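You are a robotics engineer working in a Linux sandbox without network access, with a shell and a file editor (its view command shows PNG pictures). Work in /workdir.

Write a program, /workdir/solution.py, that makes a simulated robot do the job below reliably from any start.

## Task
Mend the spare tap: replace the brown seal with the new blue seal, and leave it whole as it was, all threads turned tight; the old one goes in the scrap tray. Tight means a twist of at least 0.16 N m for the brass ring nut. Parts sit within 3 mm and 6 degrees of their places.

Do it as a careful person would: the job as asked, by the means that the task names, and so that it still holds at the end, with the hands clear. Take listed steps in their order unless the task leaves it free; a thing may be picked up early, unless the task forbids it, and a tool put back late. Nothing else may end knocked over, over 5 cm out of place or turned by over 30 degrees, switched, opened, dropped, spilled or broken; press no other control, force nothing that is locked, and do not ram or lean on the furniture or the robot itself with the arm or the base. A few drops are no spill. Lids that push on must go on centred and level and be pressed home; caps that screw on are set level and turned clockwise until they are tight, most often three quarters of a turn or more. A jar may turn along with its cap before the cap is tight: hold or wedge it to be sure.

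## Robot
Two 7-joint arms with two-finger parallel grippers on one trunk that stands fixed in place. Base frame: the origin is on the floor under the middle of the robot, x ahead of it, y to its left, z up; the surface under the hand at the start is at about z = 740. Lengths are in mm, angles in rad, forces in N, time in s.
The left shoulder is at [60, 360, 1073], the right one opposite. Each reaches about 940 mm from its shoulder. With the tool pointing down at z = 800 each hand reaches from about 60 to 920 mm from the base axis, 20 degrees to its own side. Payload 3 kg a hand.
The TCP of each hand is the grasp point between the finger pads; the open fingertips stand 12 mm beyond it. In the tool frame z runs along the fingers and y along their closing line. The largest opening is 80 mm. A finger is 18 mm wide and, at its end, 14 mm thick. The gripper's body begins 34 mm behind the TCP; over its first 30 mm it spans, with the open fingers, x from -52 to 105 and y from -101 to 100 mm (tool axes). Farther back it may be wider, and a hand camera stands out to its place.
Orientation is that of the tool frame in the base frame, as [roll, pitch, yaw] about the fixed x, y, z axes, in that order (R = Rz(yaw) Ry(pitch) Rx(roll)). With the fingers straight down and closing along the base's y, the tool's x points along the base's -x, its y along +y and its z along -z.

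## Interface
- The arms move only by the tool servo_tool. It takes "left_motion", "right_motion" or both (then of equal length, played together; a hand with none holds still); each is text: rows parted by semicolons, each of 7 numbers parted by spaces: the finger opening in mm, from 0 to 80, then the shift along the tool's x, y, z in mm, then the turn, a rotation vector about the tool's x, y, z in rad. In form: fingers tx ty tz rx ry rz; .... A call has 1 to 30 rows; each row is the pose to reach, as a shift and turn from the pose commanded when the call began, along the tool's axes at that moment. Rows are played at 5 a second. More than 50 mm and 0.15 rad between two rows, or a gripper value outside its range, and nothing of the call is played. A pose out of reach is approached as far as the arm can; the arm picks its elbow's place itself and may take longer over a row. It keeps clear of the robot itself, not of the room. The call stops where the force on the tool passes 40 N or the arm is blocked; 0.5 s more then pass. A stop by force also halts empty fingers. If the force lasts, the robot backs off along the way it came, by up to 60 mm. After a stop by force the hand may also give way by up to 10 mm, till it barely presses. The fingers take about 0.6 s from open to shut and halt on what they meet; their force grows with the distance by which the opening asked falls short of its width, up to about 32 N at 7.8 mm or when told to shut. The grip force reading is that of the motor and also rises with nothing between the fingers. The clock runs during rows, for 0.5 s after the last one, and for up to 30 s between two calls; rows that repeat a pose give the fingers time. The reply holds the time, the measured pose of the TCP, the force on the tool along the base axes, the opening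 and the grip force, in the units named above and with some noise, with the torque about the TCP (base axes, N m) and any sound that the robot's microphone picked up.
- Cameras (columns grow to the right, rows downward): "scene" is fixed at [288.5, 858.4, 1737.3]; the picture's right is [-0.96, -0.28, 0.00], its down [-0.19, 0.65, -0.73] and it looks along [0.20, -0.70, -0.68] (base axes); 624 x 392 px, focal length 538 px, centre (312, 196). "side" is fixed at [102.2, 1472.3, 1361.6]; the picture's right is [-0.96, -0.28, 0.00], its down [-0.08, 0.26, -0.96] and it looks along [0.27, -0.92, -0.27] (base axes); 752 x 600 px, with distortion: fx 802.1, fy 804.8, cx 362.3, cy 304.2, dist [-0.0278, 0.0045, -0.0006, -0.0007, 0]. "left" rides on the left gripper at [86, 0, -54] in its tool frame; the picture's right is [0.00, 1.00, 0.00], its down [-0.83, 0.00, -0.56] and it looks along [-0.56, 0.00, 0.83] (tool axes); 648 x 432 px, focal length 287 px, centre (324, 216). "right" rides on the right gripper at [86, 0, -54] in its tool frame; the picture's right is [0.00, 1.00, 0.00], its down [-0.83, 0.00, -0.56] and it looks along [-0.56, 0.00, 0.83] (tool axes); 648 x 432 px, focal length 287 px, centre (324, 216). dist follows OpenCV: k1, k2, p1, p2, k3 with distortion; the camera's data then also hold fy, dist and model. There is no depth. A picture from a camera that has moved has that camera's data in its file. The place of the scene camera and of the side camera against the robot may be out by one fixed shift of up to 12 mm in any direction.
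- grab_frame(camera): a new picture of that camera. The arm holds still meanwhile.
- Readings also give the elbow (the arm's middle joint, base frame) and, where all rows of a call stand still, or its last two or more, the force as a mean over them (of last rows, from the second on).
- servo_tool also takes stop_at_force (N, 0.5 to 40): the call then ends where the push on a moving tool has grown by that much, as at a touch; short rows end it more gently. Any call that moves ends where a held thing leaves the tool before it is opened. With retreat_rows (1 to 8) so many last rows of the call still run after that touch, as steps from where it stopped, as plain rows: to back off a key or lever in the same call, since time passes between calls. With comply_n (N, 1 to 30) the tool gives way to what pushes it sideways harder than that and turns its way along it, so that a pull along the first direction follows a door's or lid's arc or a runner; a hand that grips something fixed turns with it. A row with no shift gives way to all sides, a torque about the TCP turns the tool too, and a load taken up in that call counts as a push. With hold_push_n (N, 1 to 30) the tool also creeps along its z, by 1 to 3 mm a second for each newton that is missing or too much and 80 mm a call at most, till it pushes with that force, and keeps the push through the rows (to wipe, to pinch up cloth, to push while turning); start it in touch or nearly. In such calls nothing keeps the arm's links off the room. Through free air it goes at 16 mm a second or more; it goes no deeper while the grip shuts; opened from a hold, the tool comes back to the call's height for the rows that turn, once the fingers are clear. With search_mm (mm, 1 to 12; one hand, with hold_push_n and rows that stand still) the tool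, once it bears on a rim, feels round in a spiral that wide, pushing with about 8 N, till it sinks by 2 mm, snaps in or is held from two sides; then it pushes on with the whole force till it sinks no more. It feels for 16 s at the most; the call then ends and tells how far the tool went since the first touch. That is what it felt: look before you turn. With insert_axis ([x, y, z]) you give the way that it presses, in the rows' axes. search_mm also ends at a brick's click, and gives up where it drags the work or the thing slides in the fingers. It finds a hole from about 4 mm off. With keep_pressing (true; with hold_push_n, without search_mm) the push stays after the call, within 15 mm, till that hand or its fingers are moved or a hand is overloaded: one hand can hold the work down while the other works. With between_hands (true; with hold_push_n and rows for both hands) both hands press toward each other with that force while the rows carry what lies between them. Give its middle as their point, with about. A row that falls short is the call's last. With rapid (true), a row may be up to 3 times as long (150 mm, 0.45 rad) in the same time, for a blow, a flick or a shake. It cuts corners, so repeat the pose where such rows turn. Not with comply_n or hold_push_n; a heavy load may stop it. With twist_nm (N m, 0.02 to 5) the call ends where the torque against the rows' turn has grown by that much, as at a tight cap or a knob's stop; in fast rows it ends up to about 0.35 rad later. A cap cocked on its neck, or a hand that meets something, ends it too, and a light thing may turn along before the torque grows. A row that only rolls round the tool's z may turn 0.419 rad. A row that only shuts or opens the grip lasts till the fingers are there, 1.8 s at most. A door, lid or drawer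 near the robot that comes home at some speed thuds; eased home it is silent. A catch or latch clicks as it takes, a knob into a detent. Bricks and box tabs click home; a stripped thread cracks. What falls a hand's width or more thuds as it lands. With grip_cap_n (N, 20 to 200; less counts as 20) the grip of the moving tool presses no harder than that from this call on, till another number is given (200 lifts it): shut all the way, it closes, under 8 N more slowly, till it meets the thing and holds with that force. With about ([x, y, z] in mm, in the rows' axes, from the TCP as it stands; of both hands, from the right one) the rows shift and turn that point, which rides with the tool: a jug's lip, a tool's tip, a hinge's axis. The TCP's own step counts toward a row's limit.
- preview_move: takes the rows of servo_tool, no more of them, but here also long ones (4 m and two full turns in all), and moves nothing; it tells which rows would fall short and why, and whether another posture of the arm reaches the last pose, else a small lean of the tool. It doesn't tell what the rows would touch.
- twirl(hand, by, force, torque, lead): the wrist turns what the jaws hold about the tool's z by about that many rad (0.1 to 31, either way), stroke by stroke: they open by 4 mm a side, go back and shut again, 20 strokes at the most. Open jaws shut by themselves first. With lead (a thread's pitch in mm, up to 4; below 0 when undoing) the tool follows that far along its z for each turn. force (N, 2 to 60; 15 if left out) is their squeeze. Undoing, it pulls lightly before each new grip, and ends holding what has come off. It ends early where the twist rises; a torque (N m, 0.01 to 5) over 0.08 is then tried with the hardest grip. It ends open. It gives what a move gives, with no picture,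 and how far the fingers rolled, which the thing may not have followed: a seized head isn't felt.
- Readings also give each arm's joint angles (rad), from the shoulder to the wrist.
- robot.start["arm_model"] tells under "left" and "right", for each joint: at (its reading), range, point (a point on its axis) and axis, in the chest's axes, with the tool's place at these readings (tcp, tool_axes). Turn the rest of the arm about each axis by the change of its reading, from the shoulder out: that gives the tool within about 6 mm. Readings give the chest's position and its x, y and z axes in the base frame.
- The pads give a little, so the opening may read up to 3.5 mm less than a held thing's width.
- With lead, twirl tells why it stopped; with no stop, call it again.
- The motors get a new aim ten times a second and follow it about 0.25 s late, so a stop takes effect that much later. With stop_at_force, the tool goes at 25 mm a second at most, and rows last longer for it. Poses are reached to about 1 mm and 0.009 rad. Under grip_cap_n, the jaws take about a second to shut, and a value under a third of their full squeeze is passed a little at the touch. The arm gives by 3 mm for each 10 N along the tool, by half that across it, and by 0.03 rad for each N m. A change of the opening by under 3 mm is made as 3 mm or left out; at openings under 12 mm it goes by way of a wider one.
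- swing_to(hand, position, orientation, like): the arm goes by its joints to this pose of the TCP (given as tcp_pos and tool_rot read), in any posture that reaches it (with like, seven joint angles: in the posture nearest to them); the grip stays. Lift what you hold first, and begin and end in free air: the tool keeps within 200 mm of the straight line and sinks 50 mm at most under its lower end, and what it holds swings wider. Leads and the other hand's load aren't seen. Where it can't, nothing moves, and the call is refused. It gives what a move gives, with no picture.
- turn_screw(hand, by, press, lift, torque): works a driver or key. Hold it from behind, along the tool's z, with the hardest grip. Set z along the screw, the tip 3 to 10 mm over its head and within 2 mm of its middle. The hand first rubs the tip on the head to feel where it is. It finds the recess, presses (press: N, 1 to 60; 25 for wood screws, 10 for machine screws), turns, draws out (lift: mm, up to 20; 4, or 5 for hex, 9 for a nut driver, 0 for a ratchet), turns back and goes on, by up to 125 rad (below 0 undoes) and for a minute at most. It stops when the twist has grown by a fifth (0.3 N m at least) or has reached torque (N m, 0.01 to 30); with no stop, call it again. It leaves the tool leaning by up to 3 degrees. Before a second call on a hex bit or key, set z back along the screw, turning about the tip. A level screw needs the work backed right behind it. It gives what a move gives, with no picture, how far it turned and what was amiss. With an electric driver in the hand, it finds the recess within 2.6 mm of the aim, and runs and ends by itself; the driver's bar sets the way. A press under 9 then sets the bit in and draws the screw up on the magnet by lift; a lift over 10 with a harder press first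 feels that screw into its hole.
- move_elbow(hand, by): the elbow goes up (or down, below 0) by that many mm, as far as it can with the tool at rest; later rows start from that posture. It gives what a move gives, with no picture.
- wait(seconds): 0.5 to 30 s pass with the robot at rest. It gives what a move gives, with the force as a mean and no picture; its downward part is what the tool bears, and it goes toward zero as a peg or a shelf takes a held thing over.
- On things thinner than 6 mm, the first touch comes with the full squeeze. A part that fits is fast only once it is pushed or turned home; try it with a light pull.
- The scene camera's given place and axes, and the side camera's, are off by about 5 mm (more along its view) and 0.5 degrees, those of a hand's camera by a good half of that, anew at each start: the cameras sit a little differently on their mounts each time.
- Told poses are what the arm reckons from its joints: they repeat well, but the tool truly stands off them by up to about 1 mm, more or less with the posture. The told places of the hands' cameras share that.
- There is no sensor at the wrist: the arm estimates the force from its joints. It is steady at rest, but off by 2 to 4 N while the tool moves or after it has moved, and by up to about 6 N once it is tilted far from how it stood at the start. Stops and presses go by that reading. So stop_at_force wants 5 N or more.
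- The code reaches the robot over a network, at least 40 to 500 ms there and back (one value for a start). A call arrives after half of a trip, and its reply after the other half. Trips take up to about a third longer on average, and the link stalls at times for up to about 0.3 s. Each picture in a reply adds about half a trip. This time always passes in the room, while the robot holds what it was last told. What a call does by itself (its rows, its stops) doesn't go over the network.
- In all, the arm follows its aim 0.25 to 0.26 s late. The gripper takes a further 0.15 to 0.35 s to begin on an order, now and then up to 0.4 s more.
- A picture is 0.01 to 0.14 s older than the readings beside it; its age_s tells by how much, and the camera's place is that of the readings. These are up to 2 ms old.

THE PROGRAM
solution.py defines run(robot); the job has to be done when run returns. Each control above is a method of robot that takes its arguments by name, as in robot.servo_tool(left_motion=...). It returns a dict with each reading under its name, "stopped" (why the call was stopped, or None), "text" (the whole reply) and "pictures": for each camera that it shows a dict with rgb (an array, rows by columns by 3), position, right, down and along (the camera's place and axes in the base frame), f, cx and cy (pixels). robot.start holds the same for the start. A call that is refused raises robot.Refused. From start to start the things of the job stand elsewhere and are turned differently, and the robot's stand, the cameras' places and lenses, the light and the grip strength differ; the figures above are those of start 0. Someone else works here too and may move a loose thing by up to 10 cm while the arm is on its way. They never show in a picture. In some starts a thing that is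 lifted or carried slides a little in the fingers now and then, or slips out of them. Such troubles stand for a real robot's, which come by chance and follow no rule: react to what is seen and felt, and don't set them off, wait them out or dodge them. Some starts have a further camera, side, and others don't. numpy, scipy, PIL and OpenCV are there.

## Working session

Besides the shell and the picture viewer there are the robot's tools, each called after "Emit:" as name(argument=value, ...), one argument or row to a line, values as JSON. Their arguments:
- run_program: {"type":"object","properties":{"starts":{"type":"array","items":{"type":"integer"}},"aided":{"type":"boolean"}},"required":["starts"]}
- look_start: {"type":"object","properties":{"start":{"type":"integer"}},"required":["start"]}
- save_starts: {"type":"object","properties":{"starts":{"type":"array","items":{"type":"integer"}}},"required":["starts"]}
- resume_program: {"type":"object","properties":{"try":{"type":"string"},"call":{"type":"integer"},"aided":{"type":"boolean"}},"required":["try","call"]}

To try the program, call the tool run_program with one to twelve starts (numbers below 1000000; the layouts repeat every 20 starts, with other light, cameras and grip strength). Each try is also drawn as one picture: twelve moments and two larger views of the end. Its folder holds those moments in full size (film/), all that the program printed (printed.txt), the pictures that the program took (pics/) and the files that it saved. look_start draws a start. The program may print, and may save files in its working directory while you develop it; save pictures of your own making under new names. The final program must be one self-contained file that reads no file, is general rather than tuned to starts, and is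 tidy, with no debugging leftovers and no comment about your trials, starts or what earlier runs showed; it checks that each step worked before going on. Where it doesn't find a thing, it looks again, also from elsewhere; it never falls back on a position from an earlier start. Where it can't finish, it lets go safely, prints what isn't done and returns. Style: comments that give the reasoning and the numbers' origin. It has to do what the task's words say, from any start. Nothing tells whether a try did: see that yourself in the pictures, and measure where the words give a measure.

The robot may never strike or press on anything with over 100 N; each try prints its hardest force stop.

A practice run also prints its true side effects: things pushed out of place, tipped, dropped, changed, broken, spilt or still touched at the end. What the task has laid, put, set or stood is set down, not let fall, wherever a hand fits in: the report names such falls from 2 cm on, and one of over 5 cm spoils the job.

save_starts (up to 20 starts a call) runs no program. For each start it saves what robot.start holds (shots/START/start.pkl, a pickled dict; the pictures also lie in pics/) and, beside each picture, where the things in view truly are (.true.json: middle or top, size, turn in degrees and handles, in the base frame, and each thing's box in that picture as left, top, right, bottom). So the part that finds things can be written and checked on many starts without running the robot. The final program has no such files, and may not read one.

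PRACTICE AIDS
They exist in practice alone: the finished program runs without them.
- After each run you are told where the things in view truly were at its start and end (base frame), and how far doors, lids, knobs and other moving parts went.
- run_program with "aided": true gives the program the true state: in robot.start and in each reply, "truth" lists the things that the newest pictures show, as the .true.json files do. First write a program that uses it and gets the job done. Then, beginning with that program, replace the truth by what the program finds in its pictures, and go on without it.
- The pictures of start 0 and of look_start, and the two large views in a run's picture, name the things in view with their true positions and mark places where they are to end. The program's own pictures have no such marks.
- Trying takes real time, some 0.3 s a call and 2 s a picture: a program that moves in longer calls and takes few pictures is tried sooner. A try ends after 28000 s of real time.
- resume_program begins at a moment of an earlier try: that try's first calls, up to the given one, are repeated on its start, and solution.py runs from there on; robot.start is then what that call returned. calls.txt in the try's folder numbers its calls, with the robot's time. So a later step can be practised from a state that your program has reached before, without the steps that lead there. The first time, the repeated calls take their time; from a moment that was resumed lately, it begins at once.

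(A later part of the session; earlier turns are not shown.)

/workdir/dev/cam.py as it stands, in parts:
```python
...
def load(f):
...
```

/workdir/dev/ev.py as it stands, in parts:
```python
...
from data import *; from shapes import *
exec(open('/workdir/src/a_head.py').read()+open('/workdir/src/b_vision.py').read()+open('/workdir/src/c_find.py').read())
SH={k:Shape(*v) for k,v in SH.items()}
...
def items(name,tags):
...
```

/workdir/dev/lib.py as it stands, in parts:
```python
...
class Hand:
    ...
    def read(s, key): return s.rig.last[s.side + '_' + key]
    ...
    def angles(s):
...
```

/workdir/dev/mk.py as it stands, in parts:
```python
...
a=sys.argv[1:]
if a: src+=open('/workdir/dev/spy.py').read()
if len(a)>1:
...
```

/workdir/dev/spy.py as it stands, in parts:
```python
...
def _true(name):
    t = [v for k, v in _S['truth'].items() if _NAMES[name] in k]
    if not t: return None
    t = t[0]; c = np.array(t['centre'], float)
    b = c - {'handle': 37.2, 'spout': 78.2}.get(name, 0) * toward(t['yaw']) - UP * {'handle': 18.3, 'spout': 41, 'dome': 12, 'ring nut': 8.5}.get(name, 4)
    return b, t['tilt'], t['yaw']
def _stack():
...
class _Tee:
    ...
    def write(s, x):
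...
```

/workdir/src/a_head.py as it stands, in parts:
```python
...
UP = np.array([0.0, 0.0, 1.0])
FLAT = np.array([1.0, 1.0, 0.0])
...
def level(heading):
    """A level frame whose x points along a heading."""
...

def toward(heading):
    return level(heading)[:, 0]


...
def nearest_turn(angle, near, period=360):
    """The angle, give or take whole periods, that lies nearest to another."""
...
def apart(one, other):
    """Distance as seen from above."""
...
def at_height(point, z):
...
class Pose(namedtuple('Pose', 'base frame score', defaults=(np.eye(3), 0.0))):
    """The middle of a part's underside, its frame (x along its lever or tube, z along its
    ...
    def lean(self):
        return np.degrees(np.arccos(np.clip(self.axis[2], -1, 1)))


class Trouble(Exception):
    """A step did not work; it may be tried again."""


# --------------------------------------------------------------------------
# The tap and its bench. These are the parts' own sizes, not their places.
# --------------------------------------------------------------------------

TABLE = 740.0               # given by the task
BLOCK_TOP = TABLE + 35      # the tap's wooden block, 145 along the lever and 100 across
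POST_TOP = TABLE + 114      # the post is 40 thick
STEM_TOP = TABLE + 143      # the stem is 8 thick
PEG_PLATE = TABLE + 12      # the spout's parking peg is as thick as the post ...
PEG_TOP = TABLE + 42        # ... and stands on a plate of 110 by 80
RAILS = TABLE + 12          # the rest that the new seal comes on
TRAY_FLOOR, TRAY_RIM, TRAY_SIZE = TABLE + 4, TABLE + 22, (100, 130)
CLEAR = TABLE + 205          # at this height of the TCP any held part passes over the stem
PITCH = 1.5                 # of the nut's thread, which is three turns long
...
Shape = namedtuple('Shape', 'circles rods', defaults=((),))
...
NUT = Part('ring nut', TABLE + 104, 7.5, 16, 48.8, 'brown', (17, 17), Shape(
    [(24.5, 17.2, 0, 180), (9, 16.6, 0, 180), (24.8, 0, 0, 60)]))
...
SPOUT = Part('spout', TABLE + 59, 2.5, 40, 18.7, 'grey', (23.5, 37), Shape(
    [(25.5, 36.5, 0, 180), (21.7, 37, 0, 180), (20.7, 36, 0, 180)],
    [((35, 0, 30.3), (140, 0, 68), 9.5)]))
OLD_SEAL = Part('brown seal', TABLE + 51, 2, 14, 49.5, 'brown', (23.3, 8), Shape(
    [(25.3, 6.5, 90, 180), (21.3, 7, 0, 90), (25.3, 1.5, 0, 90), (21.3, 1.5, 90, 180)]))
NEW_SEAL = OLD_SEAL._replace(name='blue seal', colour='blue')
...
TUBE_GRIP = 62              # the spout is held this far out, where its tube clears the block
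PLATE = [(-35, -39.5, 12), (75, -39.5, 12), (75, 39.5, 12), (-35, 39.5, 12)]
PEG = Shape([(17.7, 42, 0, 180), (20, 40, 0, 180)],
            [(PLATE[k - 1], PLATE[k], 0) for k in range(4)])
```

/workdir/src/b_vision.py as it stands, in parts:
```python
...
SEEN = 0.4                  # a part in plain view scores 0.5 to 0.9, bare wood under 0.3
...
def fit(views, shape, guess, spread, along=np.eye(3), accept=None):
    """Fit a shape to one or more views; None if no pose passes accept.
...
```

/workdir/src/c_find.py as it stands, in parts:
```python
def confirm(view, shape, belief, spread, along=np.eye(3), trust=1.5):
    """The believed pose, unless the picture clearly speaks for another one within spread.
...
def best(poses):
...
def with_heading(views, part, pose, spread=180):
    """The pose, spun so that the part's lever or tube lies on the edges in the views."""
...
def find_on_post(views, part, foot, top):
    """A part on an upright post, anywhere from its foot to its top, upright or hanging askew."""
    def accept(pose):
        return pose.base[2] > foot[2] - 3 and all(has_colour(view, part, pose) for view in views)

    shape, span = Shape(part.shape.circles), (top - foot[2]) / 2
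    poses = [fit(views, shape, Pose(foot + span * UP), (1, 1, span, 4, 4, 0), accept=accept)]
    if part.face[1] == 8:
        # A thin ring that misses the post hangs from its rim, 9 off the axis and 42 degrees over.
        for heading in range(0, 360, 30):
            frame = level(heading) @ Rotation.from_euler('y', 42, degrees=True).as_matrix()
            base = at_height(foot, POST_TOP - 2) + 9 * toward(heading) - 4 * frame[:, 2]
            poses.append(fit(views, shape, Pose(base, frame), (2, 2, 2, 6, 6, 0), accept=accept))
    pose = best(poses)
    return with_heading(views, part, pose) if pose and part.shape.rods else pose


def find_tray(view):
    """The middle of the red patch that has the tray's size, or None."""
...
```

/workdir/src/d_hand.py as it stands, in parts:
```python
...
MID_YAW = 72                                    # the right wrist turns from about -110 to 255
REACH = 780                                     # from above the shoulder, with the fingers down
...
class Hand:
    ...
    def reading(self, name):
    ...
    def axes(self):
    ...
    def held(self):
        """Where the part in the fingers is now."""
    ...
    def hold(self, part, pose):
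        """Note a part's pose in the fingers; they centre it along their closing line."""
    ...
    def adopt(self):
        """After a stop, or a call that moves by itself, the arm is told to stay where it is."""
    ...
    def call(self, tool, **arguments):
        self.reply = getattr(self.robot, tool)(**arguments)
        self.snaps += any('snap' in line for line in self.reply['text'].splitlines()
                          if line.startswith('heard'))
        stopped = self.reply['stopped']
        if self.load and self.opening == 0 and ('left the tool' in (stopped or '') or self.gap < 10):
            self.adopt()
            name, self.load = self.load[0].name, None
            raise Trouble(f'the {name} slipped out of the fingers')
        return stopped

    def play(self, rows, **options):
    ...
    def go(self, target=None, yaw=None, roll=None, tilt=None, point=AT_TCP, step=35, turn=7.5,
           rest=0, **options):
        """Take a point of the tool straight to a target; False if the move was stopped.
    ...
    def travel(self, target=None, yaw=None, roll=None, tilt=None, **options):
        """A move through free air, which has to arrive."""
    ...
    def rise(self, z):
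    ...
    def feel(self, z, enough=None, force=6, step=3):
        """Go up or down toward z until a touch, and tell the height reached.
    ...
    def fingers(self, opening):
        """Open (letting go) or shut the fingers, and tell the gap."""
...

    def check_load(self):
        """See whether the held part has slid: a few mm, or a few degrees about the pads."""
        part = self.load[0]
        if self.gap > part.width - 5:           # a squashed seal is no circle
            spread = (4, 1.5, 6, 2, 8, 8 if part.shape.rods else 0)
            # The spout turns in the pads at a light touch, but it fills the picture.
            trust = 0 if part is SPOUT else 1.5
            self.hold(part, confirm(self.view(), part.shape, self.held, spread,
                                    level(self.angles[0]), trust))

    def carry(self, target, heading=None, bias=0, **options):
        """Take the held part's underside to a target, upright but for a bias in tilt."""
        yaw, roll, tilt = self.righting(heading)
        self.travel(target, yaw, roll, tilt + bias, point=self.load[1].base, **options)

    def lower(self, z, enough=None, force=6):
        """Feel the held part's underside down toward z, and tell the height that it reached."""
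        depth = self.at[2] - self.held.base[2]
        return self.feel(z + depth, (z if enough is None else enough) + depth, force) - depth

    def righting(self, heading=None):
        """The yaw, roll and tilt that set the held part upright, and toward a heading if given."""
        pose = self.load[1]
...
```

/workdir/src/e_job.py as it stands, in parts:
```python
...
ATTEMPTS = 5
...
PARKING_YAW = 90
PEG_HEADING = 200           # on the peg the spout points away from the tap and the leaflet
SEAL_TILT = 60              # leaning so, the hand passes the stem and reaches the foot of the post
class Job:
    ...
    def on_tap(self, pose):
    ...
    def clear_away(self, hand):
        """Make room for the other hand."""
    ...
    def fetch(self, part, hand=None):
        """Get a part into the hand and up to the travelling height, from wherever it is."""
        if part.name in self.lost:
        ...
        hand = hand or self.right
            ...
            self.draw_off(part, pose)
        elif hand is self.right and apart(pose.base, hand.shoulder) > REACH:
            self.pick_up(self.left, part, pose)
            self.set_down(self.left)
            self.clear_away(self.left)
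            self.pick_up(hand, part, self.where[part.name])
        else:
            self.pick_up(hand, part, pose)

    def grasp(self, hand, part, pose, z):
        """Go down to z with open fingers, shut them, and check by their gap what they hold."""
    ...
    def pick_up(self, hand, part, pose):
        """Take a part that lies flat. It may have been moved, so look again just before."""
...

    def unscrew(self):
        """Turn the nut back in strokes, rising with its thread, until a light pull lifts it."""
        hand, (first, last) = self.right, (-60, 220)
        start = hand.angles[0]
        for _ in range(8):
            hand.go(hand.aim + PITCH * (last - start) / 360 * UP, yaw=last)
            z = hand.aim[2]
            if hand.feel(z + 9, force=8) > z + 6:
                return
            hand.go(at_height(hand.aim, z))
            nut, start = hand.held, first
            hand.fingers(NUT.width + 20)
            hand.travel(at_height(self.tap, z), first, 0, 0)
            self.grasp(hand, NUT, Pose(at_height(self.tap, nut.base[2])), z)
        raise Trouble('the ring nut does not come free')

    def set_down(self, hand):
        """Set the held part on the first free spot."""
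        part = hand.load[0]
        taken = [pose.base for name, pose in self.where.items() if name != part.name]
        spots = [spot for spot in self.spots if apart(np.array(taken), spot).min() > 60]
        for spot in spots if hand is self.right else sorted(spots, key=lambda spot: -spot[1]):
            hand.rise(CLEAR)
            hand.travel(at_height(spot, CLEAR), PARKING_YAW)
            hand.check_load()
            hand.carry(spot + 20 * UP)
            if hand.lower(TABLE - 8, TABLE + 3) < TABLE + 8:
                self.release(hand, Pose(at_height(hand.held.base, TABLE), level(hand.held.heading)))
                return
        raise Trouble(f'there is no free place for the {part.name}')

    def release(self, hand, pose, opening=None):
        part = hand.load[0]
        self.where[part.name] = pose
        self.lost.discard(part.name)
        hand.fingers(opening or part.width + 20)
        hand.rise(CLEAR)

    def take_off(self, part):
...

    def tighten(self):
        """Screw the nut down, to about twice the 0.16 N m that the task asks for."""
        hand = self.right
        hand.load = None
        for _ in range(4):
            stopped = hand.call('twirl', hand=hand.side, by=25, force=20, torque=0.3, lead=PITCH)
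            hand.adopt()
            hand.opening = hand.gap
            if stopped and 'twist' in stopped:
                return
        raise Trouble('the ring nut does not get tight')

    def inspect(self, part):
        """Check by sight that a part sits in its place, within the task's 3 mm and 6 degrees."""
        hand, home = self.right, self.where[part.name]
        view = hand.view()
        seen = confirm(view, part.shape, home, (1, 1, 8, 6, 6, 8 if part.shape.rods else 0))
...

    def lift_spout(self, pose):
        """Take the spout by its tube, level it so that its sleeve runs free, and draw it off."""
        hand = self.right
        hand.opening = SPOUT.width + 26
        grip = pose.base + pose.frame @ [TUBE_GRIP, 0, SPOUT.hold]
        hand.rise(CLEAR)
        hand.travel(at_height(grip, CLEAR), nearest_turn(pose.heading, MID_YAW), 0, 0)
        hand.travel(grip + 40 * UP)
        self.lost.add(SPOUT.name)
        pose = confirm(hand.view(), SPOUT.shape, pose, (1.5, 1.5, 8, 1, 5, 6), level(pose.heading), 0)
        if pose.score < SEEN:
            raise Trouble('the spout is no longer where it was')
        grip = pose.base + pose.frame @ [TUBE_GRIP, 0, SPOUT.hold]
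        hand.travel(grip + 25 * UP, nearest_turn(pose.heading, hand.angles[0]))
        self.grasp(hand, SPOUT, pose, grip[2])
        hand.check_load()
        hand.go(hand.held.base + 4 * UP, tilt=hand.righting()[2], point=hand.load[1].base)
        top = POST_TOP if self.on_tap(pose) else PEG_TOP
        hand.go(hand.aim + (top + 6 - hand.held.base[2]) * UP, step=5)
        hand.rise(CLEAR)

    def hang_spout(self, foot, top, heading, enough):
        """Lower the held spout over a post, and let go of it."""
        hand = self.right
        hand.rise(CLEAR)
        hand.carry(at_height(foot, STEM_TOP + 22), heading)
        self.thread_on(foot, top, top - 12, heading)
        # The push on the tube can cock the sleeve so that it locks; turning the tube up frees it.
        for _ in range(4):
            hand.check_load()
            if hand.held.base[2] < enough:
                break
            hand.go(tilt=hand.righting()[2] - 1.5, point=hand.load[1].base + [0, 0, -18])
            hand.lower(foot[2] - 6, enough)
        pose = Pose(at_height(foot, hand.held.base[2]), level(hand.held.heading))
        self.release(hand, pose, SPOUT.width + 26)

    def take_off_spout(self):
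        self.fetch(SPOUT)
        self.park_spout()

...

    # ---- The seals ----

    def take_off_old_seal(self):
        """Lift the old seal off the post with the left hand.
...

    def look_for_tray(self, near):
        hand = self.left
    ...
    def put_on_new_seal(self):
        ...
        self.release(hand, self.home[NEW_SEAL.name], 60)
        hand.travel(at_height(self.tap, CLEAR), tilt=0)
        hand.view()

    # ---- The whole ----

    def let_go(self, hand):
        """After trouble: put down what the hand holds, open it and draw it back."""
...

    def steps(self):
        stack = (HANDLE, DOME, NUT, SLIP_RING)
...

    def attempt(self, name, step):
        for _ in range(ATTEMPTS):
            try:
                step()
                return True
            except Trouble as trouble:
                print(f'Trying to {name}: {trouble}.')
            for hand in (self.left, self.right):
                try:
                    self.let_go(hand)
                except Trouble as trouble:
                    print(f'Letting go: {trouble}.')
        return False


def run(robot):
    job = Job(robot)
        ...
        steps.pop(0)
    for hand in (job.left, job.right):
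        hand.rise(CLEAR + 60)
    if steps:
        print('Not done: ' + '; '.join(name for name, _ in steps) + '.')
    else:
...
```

```bash
cd /workdir && python - <<'E'
p='src/a_head.py'; s=open(p).read()
s=s.replace('''    """A step did not work; it may be tried again."""
''','''    """A step did not work; it may be tried again."""


class Slip(Trouble):
    """A part has left the fingers at this pose."""

    def __init__(self, part, pose):
        super().__init__(f'the {part.name} slipped out of the fingers')
        self.part, self.pose = part, pose
''')
s=s.replace("POST_TOP = TABLE + 114      # the post is 40 thick","POST_TOP = TABLE + 115      # the post is 40 thick")
s=s.replace("PEG_TOP = TABLE + 42        # ...","PEG_TOP = TABLE + 46        # ...")
s=s.replace("CLEAR = TABLE + 205          #","CLEAR = TABLE + 205         #")
s=s.replace('''[(25.5, 36.5, 0, 180), (21.7, 37, 0, 180), (20.7, 36, 0, 180)],
    [((35, 0, 30.3), (140, 0, 68), 9.5)]))''','''[(25.5, 35.5, 0, 180), (21.7, 36, 0, 180), (20.7, 35, 0, 180)],
    [((35, 0, 30.3), (140, 0, 68), 9.5)]))''')
s=s.replace('''PEG = Shape([(17.7, 42, 0, 180), (20, 40, 0, 180)],
            [(PLATE[k - 1], PLATE[k], 0) for k in range(4)])
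''','''PEG = Shape([(17.1, 46, 0, 180)], [(PLATE[k - 1], PLATE[k], 0) for k in range(4)])

# What the hand camera sees down the held sleeve: the far side of its lower rim, which shows its
# tilt (counted twice, being short), and the top of the peg or the post, measured from the table.
HELD_SPOUT = SPOUT.shape._replace(circles=SPOUT.shape.circles + [(20.7, 1, 120, 180)] * 2)
PEG_END = Shape([(17.1, 46, 60, 180)])
POST_END = Shape([(14, 116, 60, 180), (19.5, 115.5, 90, 180)])
''')
open(p,'w').write(s)

p='src/d_hand.py'; s=open(p).read()
s=s.replace('''        self.reply = getattr(self.robot, tool)(**arguments)
        self.snaps += any('snap' in line for line in self.reply['text'].splitlines()
                          if line.startswith('heard'))
        stopped = self.reply['stopped']
        if self.load and self.opening == 0 and ('left the tool' in (stopped or '') or self.gap < 10):
            self.adopt()
            name, self.load = self.load[0].name, None
            raise Trouble(f'the {name} slipped out of the fingers')
        return stopped
''','''        """Call the robot, listen, and notice a lost load; tells why it stopped, or ''."""
        try:
            self.reply = getattr(self.robot, tool)(**arguments)
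        except self.robot.Refused as refusal:
            raise Trouble(f'the robot refused a move ({refusal})') from refusal
        self.snaps += any('snap' in line for line in self.reply['text'].splitlines()
                          if line.startswith('heard'))
        stopped = self.reply['stopped'] or ''
        if self.load and ('left the tool' in stopped or self.gap < 10):
            slip, self.load = Slip(self.load[0], self.held), None
            self.adopt()
            raise slip
        return stopped
''')
a=s.index('    def check_load(self):'); b=s.index('    def lower(self')
s=s[:a]+'''    def check_load(self):
        """See whether the held part has slid: a few mm, or a few degrees about the pads."""
        part = self.load[0]
        if self.gap < part.width - 5:           # a squashed seal is no circle
            return
        view, belief, along = self.view(), self.held, level(self.angles[0])
        if part is SPOUT:
            # It turns in the pads at a light touch, but it fills the picture.
            seen = fit([view], HELD_SPOUT, belief, (4, 1.5, 6, 2, 8, 8), along)
            if seen.score < SEEN:
                seen = best(fit([view], HELD_SPOUT, belief.turned(self.at, angle * along[:, 1]),
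                                (4, 1.5, 6, 2, 8, 8), along) for angle in (-8, 8, 16, 24, 32))
            self.hold(part, seen or belief)
        else:
            spread = (4, 1.5, 6, 2, 8, 8 if part.shape.rods else 0)
            self.hold(part, confirm(view, part.shape, belief, spread, along))

    def carry(self, target, heading=None, **options):
        """Take the held part's underside to a target, upright."""
        self.travel(target, *self.righting(heading), point=self.load[1].base, **options)

'''+s[b:]
open(p,'w').write(s)

p='src/a_head.py'; s=open(p).read()
s=s.replace('''        return np.degrees(np.arccos(np.clip(self.axis[2], -1, 1)))
''','''        return np.degrees(np.arccos(np.clip(self.axis[2], -1, 1)))

    def turned(self, point, turn):
        """Turned about a point by a rotation vector in degrees."""
        matrix = Rotation.from_rotvec(turn, degrees=True).as_matrix()
        return Pose(point + matrix @ (self.base - point), matrix @ self.frame)
''')
s=s.replace('''def toward(heading):''','''def leaning(heading, angle):
    """The same frame with its x dipped by an angle."""
    return Rotation.from_euler('ZY', [heading, angle], degrees=True).as_matrix()


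def toward(heading):''')
open(p,'w').write(s)
p='src/c_find.py'; s=open(p).read()
s=s.replace("frame = level(heading) @ Rotation.from_euler('y', 42, degrees=True).as_matrix()","frame = leaning(heading, 42)")
open(p,'w').write(s)

p='src/e_job.py'; s=open(p).read()
def between(s,a,b,new):
    i=s.index(a); j=s.index(b,i); return s[:i]+new+s[j:]
s=between(s,'    def unscrew(self):','    def release(self','''    def unscrew(self):
        """Turn the nut back in strokes, rising with its thread, until a light pull lifts it."""
        hand, (first, last) = self.right, (-60, 220)
        for _ in range(8):
            hand.go(hand.aim + PITCH * (last - hand.angles[0]) / 360 * UP, yaw=last)
            z = hand.aim[2]
            if hand.feel(z + 9, force=8) > z + 6:
                return
            hand.go(at_height(hand.aim, z))
            nut = Pose(at_height(self.tap, hand.held.base[2]))
            hand.fingers(NUT.width + 20)
            hand.travel(at_height(self.tap, z), first, 0, 0)
            self.grasp(hand, NUT, nut, z)
        hand.fingers(NUT.width + 20)
        raise Trouble('the ring nut does not come free')

    def set_down(self, hand):
        """Set the held part on the first free spot."""
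        part = hand.load[0]
        taken = [pose.base for name, pose in self.where.items() if name != part.name]
        spots = [spot for spot in self.spots if apart(np.array(taken), spot).min() > 60]
        for spot in spots if hand is self.right else sorted(spots, key=lambda spot: -spot[1]):
            hand.rise(CLEAR)
            hand.travel(at_height(spot, CLEAR), PARKING_YAW)
            if self.lay(hand, spot):
                return
        raise Trouble(f'there is no free place for the {part.name}')

    def lay(self, hand, spot, opening=None):
        """Lower the held part onto a spot and let go, unless it meets something well above."""
        hand.check_load()
        hand.carry(spot + 25 * UP)
        if hand.lower(spot[2] - 10, spot[2] + 3) > spot[2] + 9:
            return False
        self.release(hand, Pose(at_height(hand.held.base, spot[2]), level(hand.held.heading)), opening)
        return True

''')
s=between(s,'    def tighten(self):','    def inspect(self','''    def tighten(self):
        """Screw the nut down, to about twice the 0.16 N m that the task asks for."""
        hand = self.right
        hand.load = None
        for _ in range(4):
            wrist = hand.reading('joint angles')[-1]
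            stopped = hand.call('twirl', hand=hand.side, by=25, force=20, torque=0.3, lead=PITCH)
            hand.angles[0] -= np.degrees(hand.reading('joint angles')[-1] - wrist)
            hand.adopt()
            hand.opening = hand.gap
            if 'twist' in stopped:
                return
        raise Trouble('the ring nut does not get tight')

''')
s=between(s,'    def lift_spout(self','    # ---- The seals ----','''    def lift_spout(self, pose):
        """Take the spout by its tube, level it so that its sleeve runs free, and draw it off."""
        hand = self.right
        hand.opening = SPOUT.width + 26
        grip = pose.base + pose.frame @ [TUBE_GRIP, 0, SPOUT.hold]
        hand.rise(CLEAR)
        hand.travel(at_height(grip, CLEAR), nearest_turn(pose.heading, MID_YAW), 0, 0)
        self.lost.add(SPOUT.name)
        # It may have swivelled. The tube's weight cocks the sleeve by the 2 degrees of its play.
        heading = with_heading([hand.view()], SPOUT, pose, 15).heading
        pose = Pose(pose.base, leaning(heading, 2))
        grip = pose.base + pose.frame @ [TUBE_GRIP, 0, SPOUT.hold + 2]
        hand.travel(grip + 25 * UP, nearest_turn(heading, hand.angles[0]))
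        self.grasp(hand, SPOUT, pose, grip[2])
        hand.go(hand.held.base + 4 * UP, tilt=hand.righting()[2], point=hand.load[1].base)
        top = POST_TOP if self.on_tap(pose) else PEG_TOP
        hand.go(hand.aim + (top + 6 - hand.held.base[2]) * UP, step=5)
        hand.rise(CLEAR)

    def hang_spout(self, foot, top, end, heading):
        """Lower the held spout over a post that has this end, and let go of it.

        A push of 4 N on the sleeve turns the spout in the pads, so it cannot feel for the post.
        Instead the camera looks down the sleeve and sees both, and its own error drops out.
        """
        hand = self.right
        for _ in range(ATTEMPTS):
            hand.rise(CLEAR)
            hand.carry(at_height(foot, STEM_TOP + 22), heading)
            hand.check_load()
            hand.carry(at_height(foot, top + 5), heading, step=20)
            seen = fit([hand.view()], end, Pose(at_height(foot, TABLE)), (6, 6, 0, 0, 0, 0))
            if seen.score > SEEN:
                foot = at_height(seen.base, foot[2])
            hand.carry(at_height(foot, top + 5), heading)
            hand.lower(top - 8)
            sleeve = fit([hand.view()], SPOUT.shape, hand.held, (4, 1.5, 9, 2, 9, 2), level(heading))
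            if sleeve.score > SEEN and sleeve.base[2] < top - 4:
                break
        else:
            raise Trouble('the spout does not go on')
        z = hand.lower(foot[2] - 4, foot[2] + 2)
        self.release(hand, Pose(at_height(foot, max(z, foot[2])), level(heading)), SPOUT.width + 26)

    def take_off_spout(self):
        self.fetch(SPOUT)
        self.park_spout()

    def park_spout(self):
        self.hang_spout(at_height(self.peg.base, PEG_PLATE), PEG_TOP, PEG_END, PEG_HEADING)

    def put_on_spout(self):
        home = self.home[SPOUT.name]
        self.fetch(SPOUT)
        self.hang_spout(at_height(self.tap, SPOUT.seat), POST_TOP, POST_END, home.heading)
        self.where[SPOUT.name] = home
        self.inspect(SPOUT)

''')
s=between(s,'    def take_off_old_seal(self','    def look_for_tray','''    def lift_old_seal(self):
        """Take the old seal off the post with the left hand; False if it is not there.

        Down on the flange the pads reach it only with a corner. That will not hold once it leaves
        the stem, squashes and sags by 10. So it is first hung on the post's rim and taken anew.
        """
        hand, yaw, axis = self.left, 105, self.tap
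        back = toward(yaw)
        self.clear_away(self.right)
        hand.opening = 76
        hand.rise(CLEAR)
        hand.travel(at_height(axis + 120 * back, CLEAR + 55), yaw, 0, 45)
        hand.travel(at_height(axis + 5 * back, CLEAR - 15), tilt=SEAL_TILT)

        def take(offset, z, pose):
            hand.travel(at_height(axis + offset * back, z + 15), step=20)
            try:
                self.grasp(hand, OLD_SEAL, pose._replace(base=pose.base + axis), z)
            except Trouble:
                return False
            return True

        # A seal that has slipped may hang on the rim already; else it has run down to the flange.
        hung = Pose(at_height(9 * back, POST_TOP - 12), leaning(yaw, 42))
        if not (OLD_SEAL.name in self.lost and take(9, POST_TOP - 6, hung)):
            # At this height the fingers' corners just clear the flange.
            if not take(5, OLD_SEAL.seat + 15.5, Pose(OLD_SEAL.seat * UP)):
                return False
            # The fingers have centred on the seal: that is where this arm has the axis.
            axis = axis + hand.axes[:, 1] * ((hand.at - axis) @ hand.axes[:, 1]) * FLAT
            hand.go(at_height(axis + 5 * back, POST_TOP + 22), step=6)
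            hand.go(at_height(axis + 13 * back, POST_TOP + 22), step=4)
            hand.feel(POST_TOP + 5, POST_TOP + 20, force=5, step=2)
            hand.fingers(60)
            if not take(9, POST_TOP - 6, hung):
                raise Trouble('the brown seal did not stay on the rim of the post')
        hand.go(at_height(axis + 6 * back, POST_TOP + 9), step=4)
        hand.go(at_height(hand.aim, STEM_TOP + 22), step=4)
        hand.rise(CLEAR)
        return True

    def scrap_old_seal(self):
        hand = self.left
        if apart(self.where[OLD_SEAL.name].base, self.tap) > 40 or not self.lift_old_seal():
            self.fetch(OLD_SEAL, hand)
        tray = self.tap + [50, 200, 0]
        for _ in range(3):
            tray = self.look_for_tray(tray)
            hand.carry(tray + 110 * UP)
            seen = find_tray(hand.view())
            if seen is not None and apart(seen, tray) < 15:
                break
        if not self.lay(hand, tray, 56):
            raise Trouble('something is in the way over the scrap tray')
        self.inspect(OLD_SEAL, hand)

''')
s=s.replace('''    def inspect(self, part):
        """Check by sight that a part sits in its place, within the task's 3 mm and 6 degrees."""
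        hand, home = self.right, self.where[part.name]
''','''    def inspect(self, part, hand=None):
        """Check by sight that a part sits in its place, within the task's 3 mm and 6 degrees."""
        hand, home = hand or self.right, self.where[part.name]
''')
s=s.replace('''        hand.travel(at_height(self.tap, CLEAR), tilt=0)
        hand.view()
''','''        hand.travel(at_height(self.tap, CLEAR), tilt=0)
        self.inspect(NEW_SEAL)
''')
s=s.replace('''        if pose.score < SEEN:
            raise Trouble('the spout is no longer where it was')
''','')
s=between(s,'    def let_go(self','    def steps(self','''    def let_go(self):
        """After trouble: put down what the hands hold, open them and draw them back."""
        for hand in (self.left, self.right):
            if hand.load and hand.load[0] is SPOUT:
                self.park_spout()
            elif hand.load:
                self.set_down(hand)
            if hand.opening < 20:
                hand.fingers(76)
            hand.rise(CLEAR)

''')
s=between(s,'    def attempt(self','def run(robot)','''    def attempt(self, name, step):
        for count in range(ATTEMPTS):
            try:
                if count:
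                    self.let_go()
                step()
                return True
            except Trouble as trouble:
                print(f'Trying to {name}: {trouble}.')
                if isinstance(trouble, Slip):
                    self.where[trouble.part.name] = trouble.pose
        return False


''')
s=s.replace('''    for hand in (job.left, job.right):
        hand.rise(CLEAR + 60)
    if steps:
''','''    job.attempt('let go', job.let_go)
    if steps:
''')
s=s.replace('''        elif hand is self.right and apart(pose.base, hand.shoulder) > REACH:
            self.pick_up(self.left, part, pose)
            self.set_down(self.left)
            self.clear_away(self.left)
            self.pick_up(hand, part, self.where[part.name])
''','''        elif apart(pose.base, hand.shoulder) > REACH:
            other = self.left if hand is self.right else self.right
            self.pick_up(other, part, pose)
            self.set_down(other)
            self.pick_up(hand, part, self.where[part.name])
''')
open(p,'w').write(s)
E
python - <<'E'
p='/workdir/dev/spy.py'; s=open(p).read()
s=s.replace('''    return b, t['tilt'], t['yaw']''','''    if name == 'spout': b = c - leaning(t['yaw'], t['tilt']) @ [78, 0, 41.5]
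    return b, t['tilt'], t['yaw']''')
open(p,'w').write(s)
E
python dev/mk.py spy
```

```text
(no output)
```

Emit:
run_program(
  starts=[4,11],
  aided=true,
)

```text
start 4: the program ran to its end; ended at 485 s after 236 calls; force stops 0; side effects: none; picture: runs/044_start4/film.png
truly, at the start (base frame, mm): foot gasket middle [685.0, -100.0, 777.0], turned -90.0 degrees; foot flange middle [685.0, -100.0, 785.0], turned -90.0 degrees; blue seal middle [585.0, 22.0, 756.0], turned -78.0 degrees; swivel spout middle [621.0, -55.0, 839.0], turned 145.0 degrees; slip ring middle [685.0, -99.0, 840.0], turned -90.0 degrees; dome cover middle [685.0, -100.0, 856.0], turned -90.0 degrees; chrome handle middle [685.0, -137.0, 887.0], turned -90.0 degrees; brown seal middle [685.0, -100.0, 795.0], turned -90.0 degrees; scrap top [755.0, 110.0, 744.0], turned -90.0 degrees; swan neck spout middle [675.0, 380.0, 810.0], turned -90.0 degrees; ring rest middle [571.0, 91.0, 746.0], turned -78.0 degrees; scrap tray middle [755.0, 110.0, 751.0], turned -90.0 degrees; blue knob middle [575.0, 390.0, 753.0], turned -90.0 degrees; clear housing middle [665.0, 480.0, 804.0], turned -90.0 degrees; clear housing middle [565.0, 480.0, 804.0], turned -90.0 degrees; clear housing middle [765.0, 480.0, 804.0], turned -90.0 degrees
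truly, at the end (base frame, mm): foot gasket middle [685.0, -100.0, 777.0], turned -90.0 degrees; foot flange middle [685.0, -100.0, 785.0], turned -89.0 degrees; blue seal middle [585.0, 22.0, 756.0], turned -78.0 degrees; swivel spout middle [689.0, -303.0, 791.0], turned -163.0 degrees; slip ring middle [536.0, -194.0, 744.0], turned -137.0 degrees; valve cartridge middle [685.0, -100.0, 853.0], turned -91.0 degrees; brass ring nut middle [536.0, -270.0, 748.0], turned -105.0 degrees; dome cover middle [535.0, -344.0, 752.0], turned -145.0 degrees; chrome handle middle [535.0, -457.0, 758.0], turned -90.0 degrees; brown seal middle [698.0, -98.0, 854.0], turned -126.0 degrees; scrap top [755.0, 110.0, 744.0], turned -90.0 degrees; leaflet middle [925.0, -122.0, 873.0], turned -90.0 degrees; clear housing middle [565.0, 480.0, 804.0], turned -90.0 degrees; ring rest middle [571.0, 91.0, 746.0], turned -78.0 degrees; scrap tray middle [755.0, 110.0, 751.0], turned -90.0 degrees; blue knob middle [575.0, 390.0, 753.0], turned -90.0 degrees
Trying to put the brown seal in the scrap tray: the brown seal did not stay on the rim of the post.
Trying to put the brown seal in the scrap tray: the brown seal slipped out of the fingers.
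Trying to put the brown seal in the scrap tray: the brown seal slipped out of the fingers.
Trying to put the brown seal in the scrap tray: the brown seal slipped out of the fingers.
Trying to put the brown seal in the scrap tray: the brown seal slipped out of the fingers.
Not done: put the brown seal in the scrap tray; put on the blue seal; put on the spout; put on the slip ring; put on the ring nut; put on the dome; put on the handle.
t=485 calls=236

start 11: the program ran to its end; ended at 400 s after 213 calls; force stops 0; side effects: mt worn is still touched; picture: runs/044_start11/film.png
truly, at the start (base frame, mm): foot gasket middle [735.0, -200.0, 777.0], turned -90.0 degrees; foot flange middle [735.0, -200.0, 785.0], turned -90.0 degrees; blue seal middle [547.0, -148.0, 756.0], turned -93.0 degrees; swivel spout middle [671.0, -155.0, 839.0], turned 145.0 degrees; slip ring middle [735.0, -199.0, 840.0], turned -90.0 degrees; dome cover middle [735.0, -200.0, 856.0], turned -90.0 degrees; chrome handle middle [735.0, -237.0, 887.0], turned -90.0 degrees; brown seal middle [735.0, -200.0, 795.0], turned -90.0 degrees; scrap top [805.0, 10.0, 744.0], turned -90.0 degrees; swan neck spout middle [725.0, 280.0, 810.0], turned -90.0 degrees; blue knob middle [625.0, 290.0, 753.0], turned -90.0 degrees; clear housing middle [615.0, 380.0, 804.0], turned -90.0 degrees; clear housing middle [715.0, 380.0, 804.0], turned -90.0 degrees; ring rest middle [551.0, -78.0, 746.0], turned -93.0 degrees; scrap tray middle [805.0, 10.0, 751.0], turned -90.0 degrees; clear housing middle [815.0, 380.0, 804.0], turned -90.0 degrees
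truly, at the end (base frame, mm): foot gasket middle [735.0, -200.0, 777.0], turned -90.0 degrees; foot flange middle [735.0, -200.0, 785.0], turned -90.0 degrees; blue seal middle [547.0, -148.0, 756.0], turned -93.0 degrees; swivel spout middle [746.0, -418.0, 791.0], turned -151.0 degrees; slip ring middle [585.0, -295.0, 744.0], turned -136.0 degrees; valve cartridge middle [735.0, -199.0, 853.0], turned -90.0 degrees; brass ring nut middle [585.0, -370.0, 748.0], turned -105.0 degrees; dome cover middle [586.0, -445.0, 752.0], turned -145.0 degrees; chrome handle middle [585.0, -557.0, 758.0], turned -90.0 degrees; brown seal middle [495.0, -321.0, 942.0], turned -106.0 degrees; scrap top [806.0, 10.0, 744.0], turned -90.0 degrees; ring rest middle [551.0, -78.0, 746.0], turned -93.0 degrees
Trying to put the brown seal in the scrap tray: something is in the way over the scrap tray.
Trying to put the brown seal in the scrap tray: the left hand cannot reach its goal.
Trying to put the brown seal in the scrap tray: the left hand cannot reach its goal.
Trying to put the brown seal in the scrap tray: the left hand cannot reach its goal.
Trying to put the brown seal in the scrap tray: the left hand cannot reach its goal.
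Trying to let go: the left hand cannot reach its goal.
Trying to let go: the left hand cannot reach its goal.
Trying to let go: the left hand cannot reach its goal.
Trying to let go: the left hand cannot reach its goal.
Trying to let go: the left hand cannot reach its goal.
Not done: put the brown seal in the scrap tray; put on the blue seal; put on the spout; put on the slip ring; put on the ring nut; put on the dome; put on the handle.
t=400 calls=213
```

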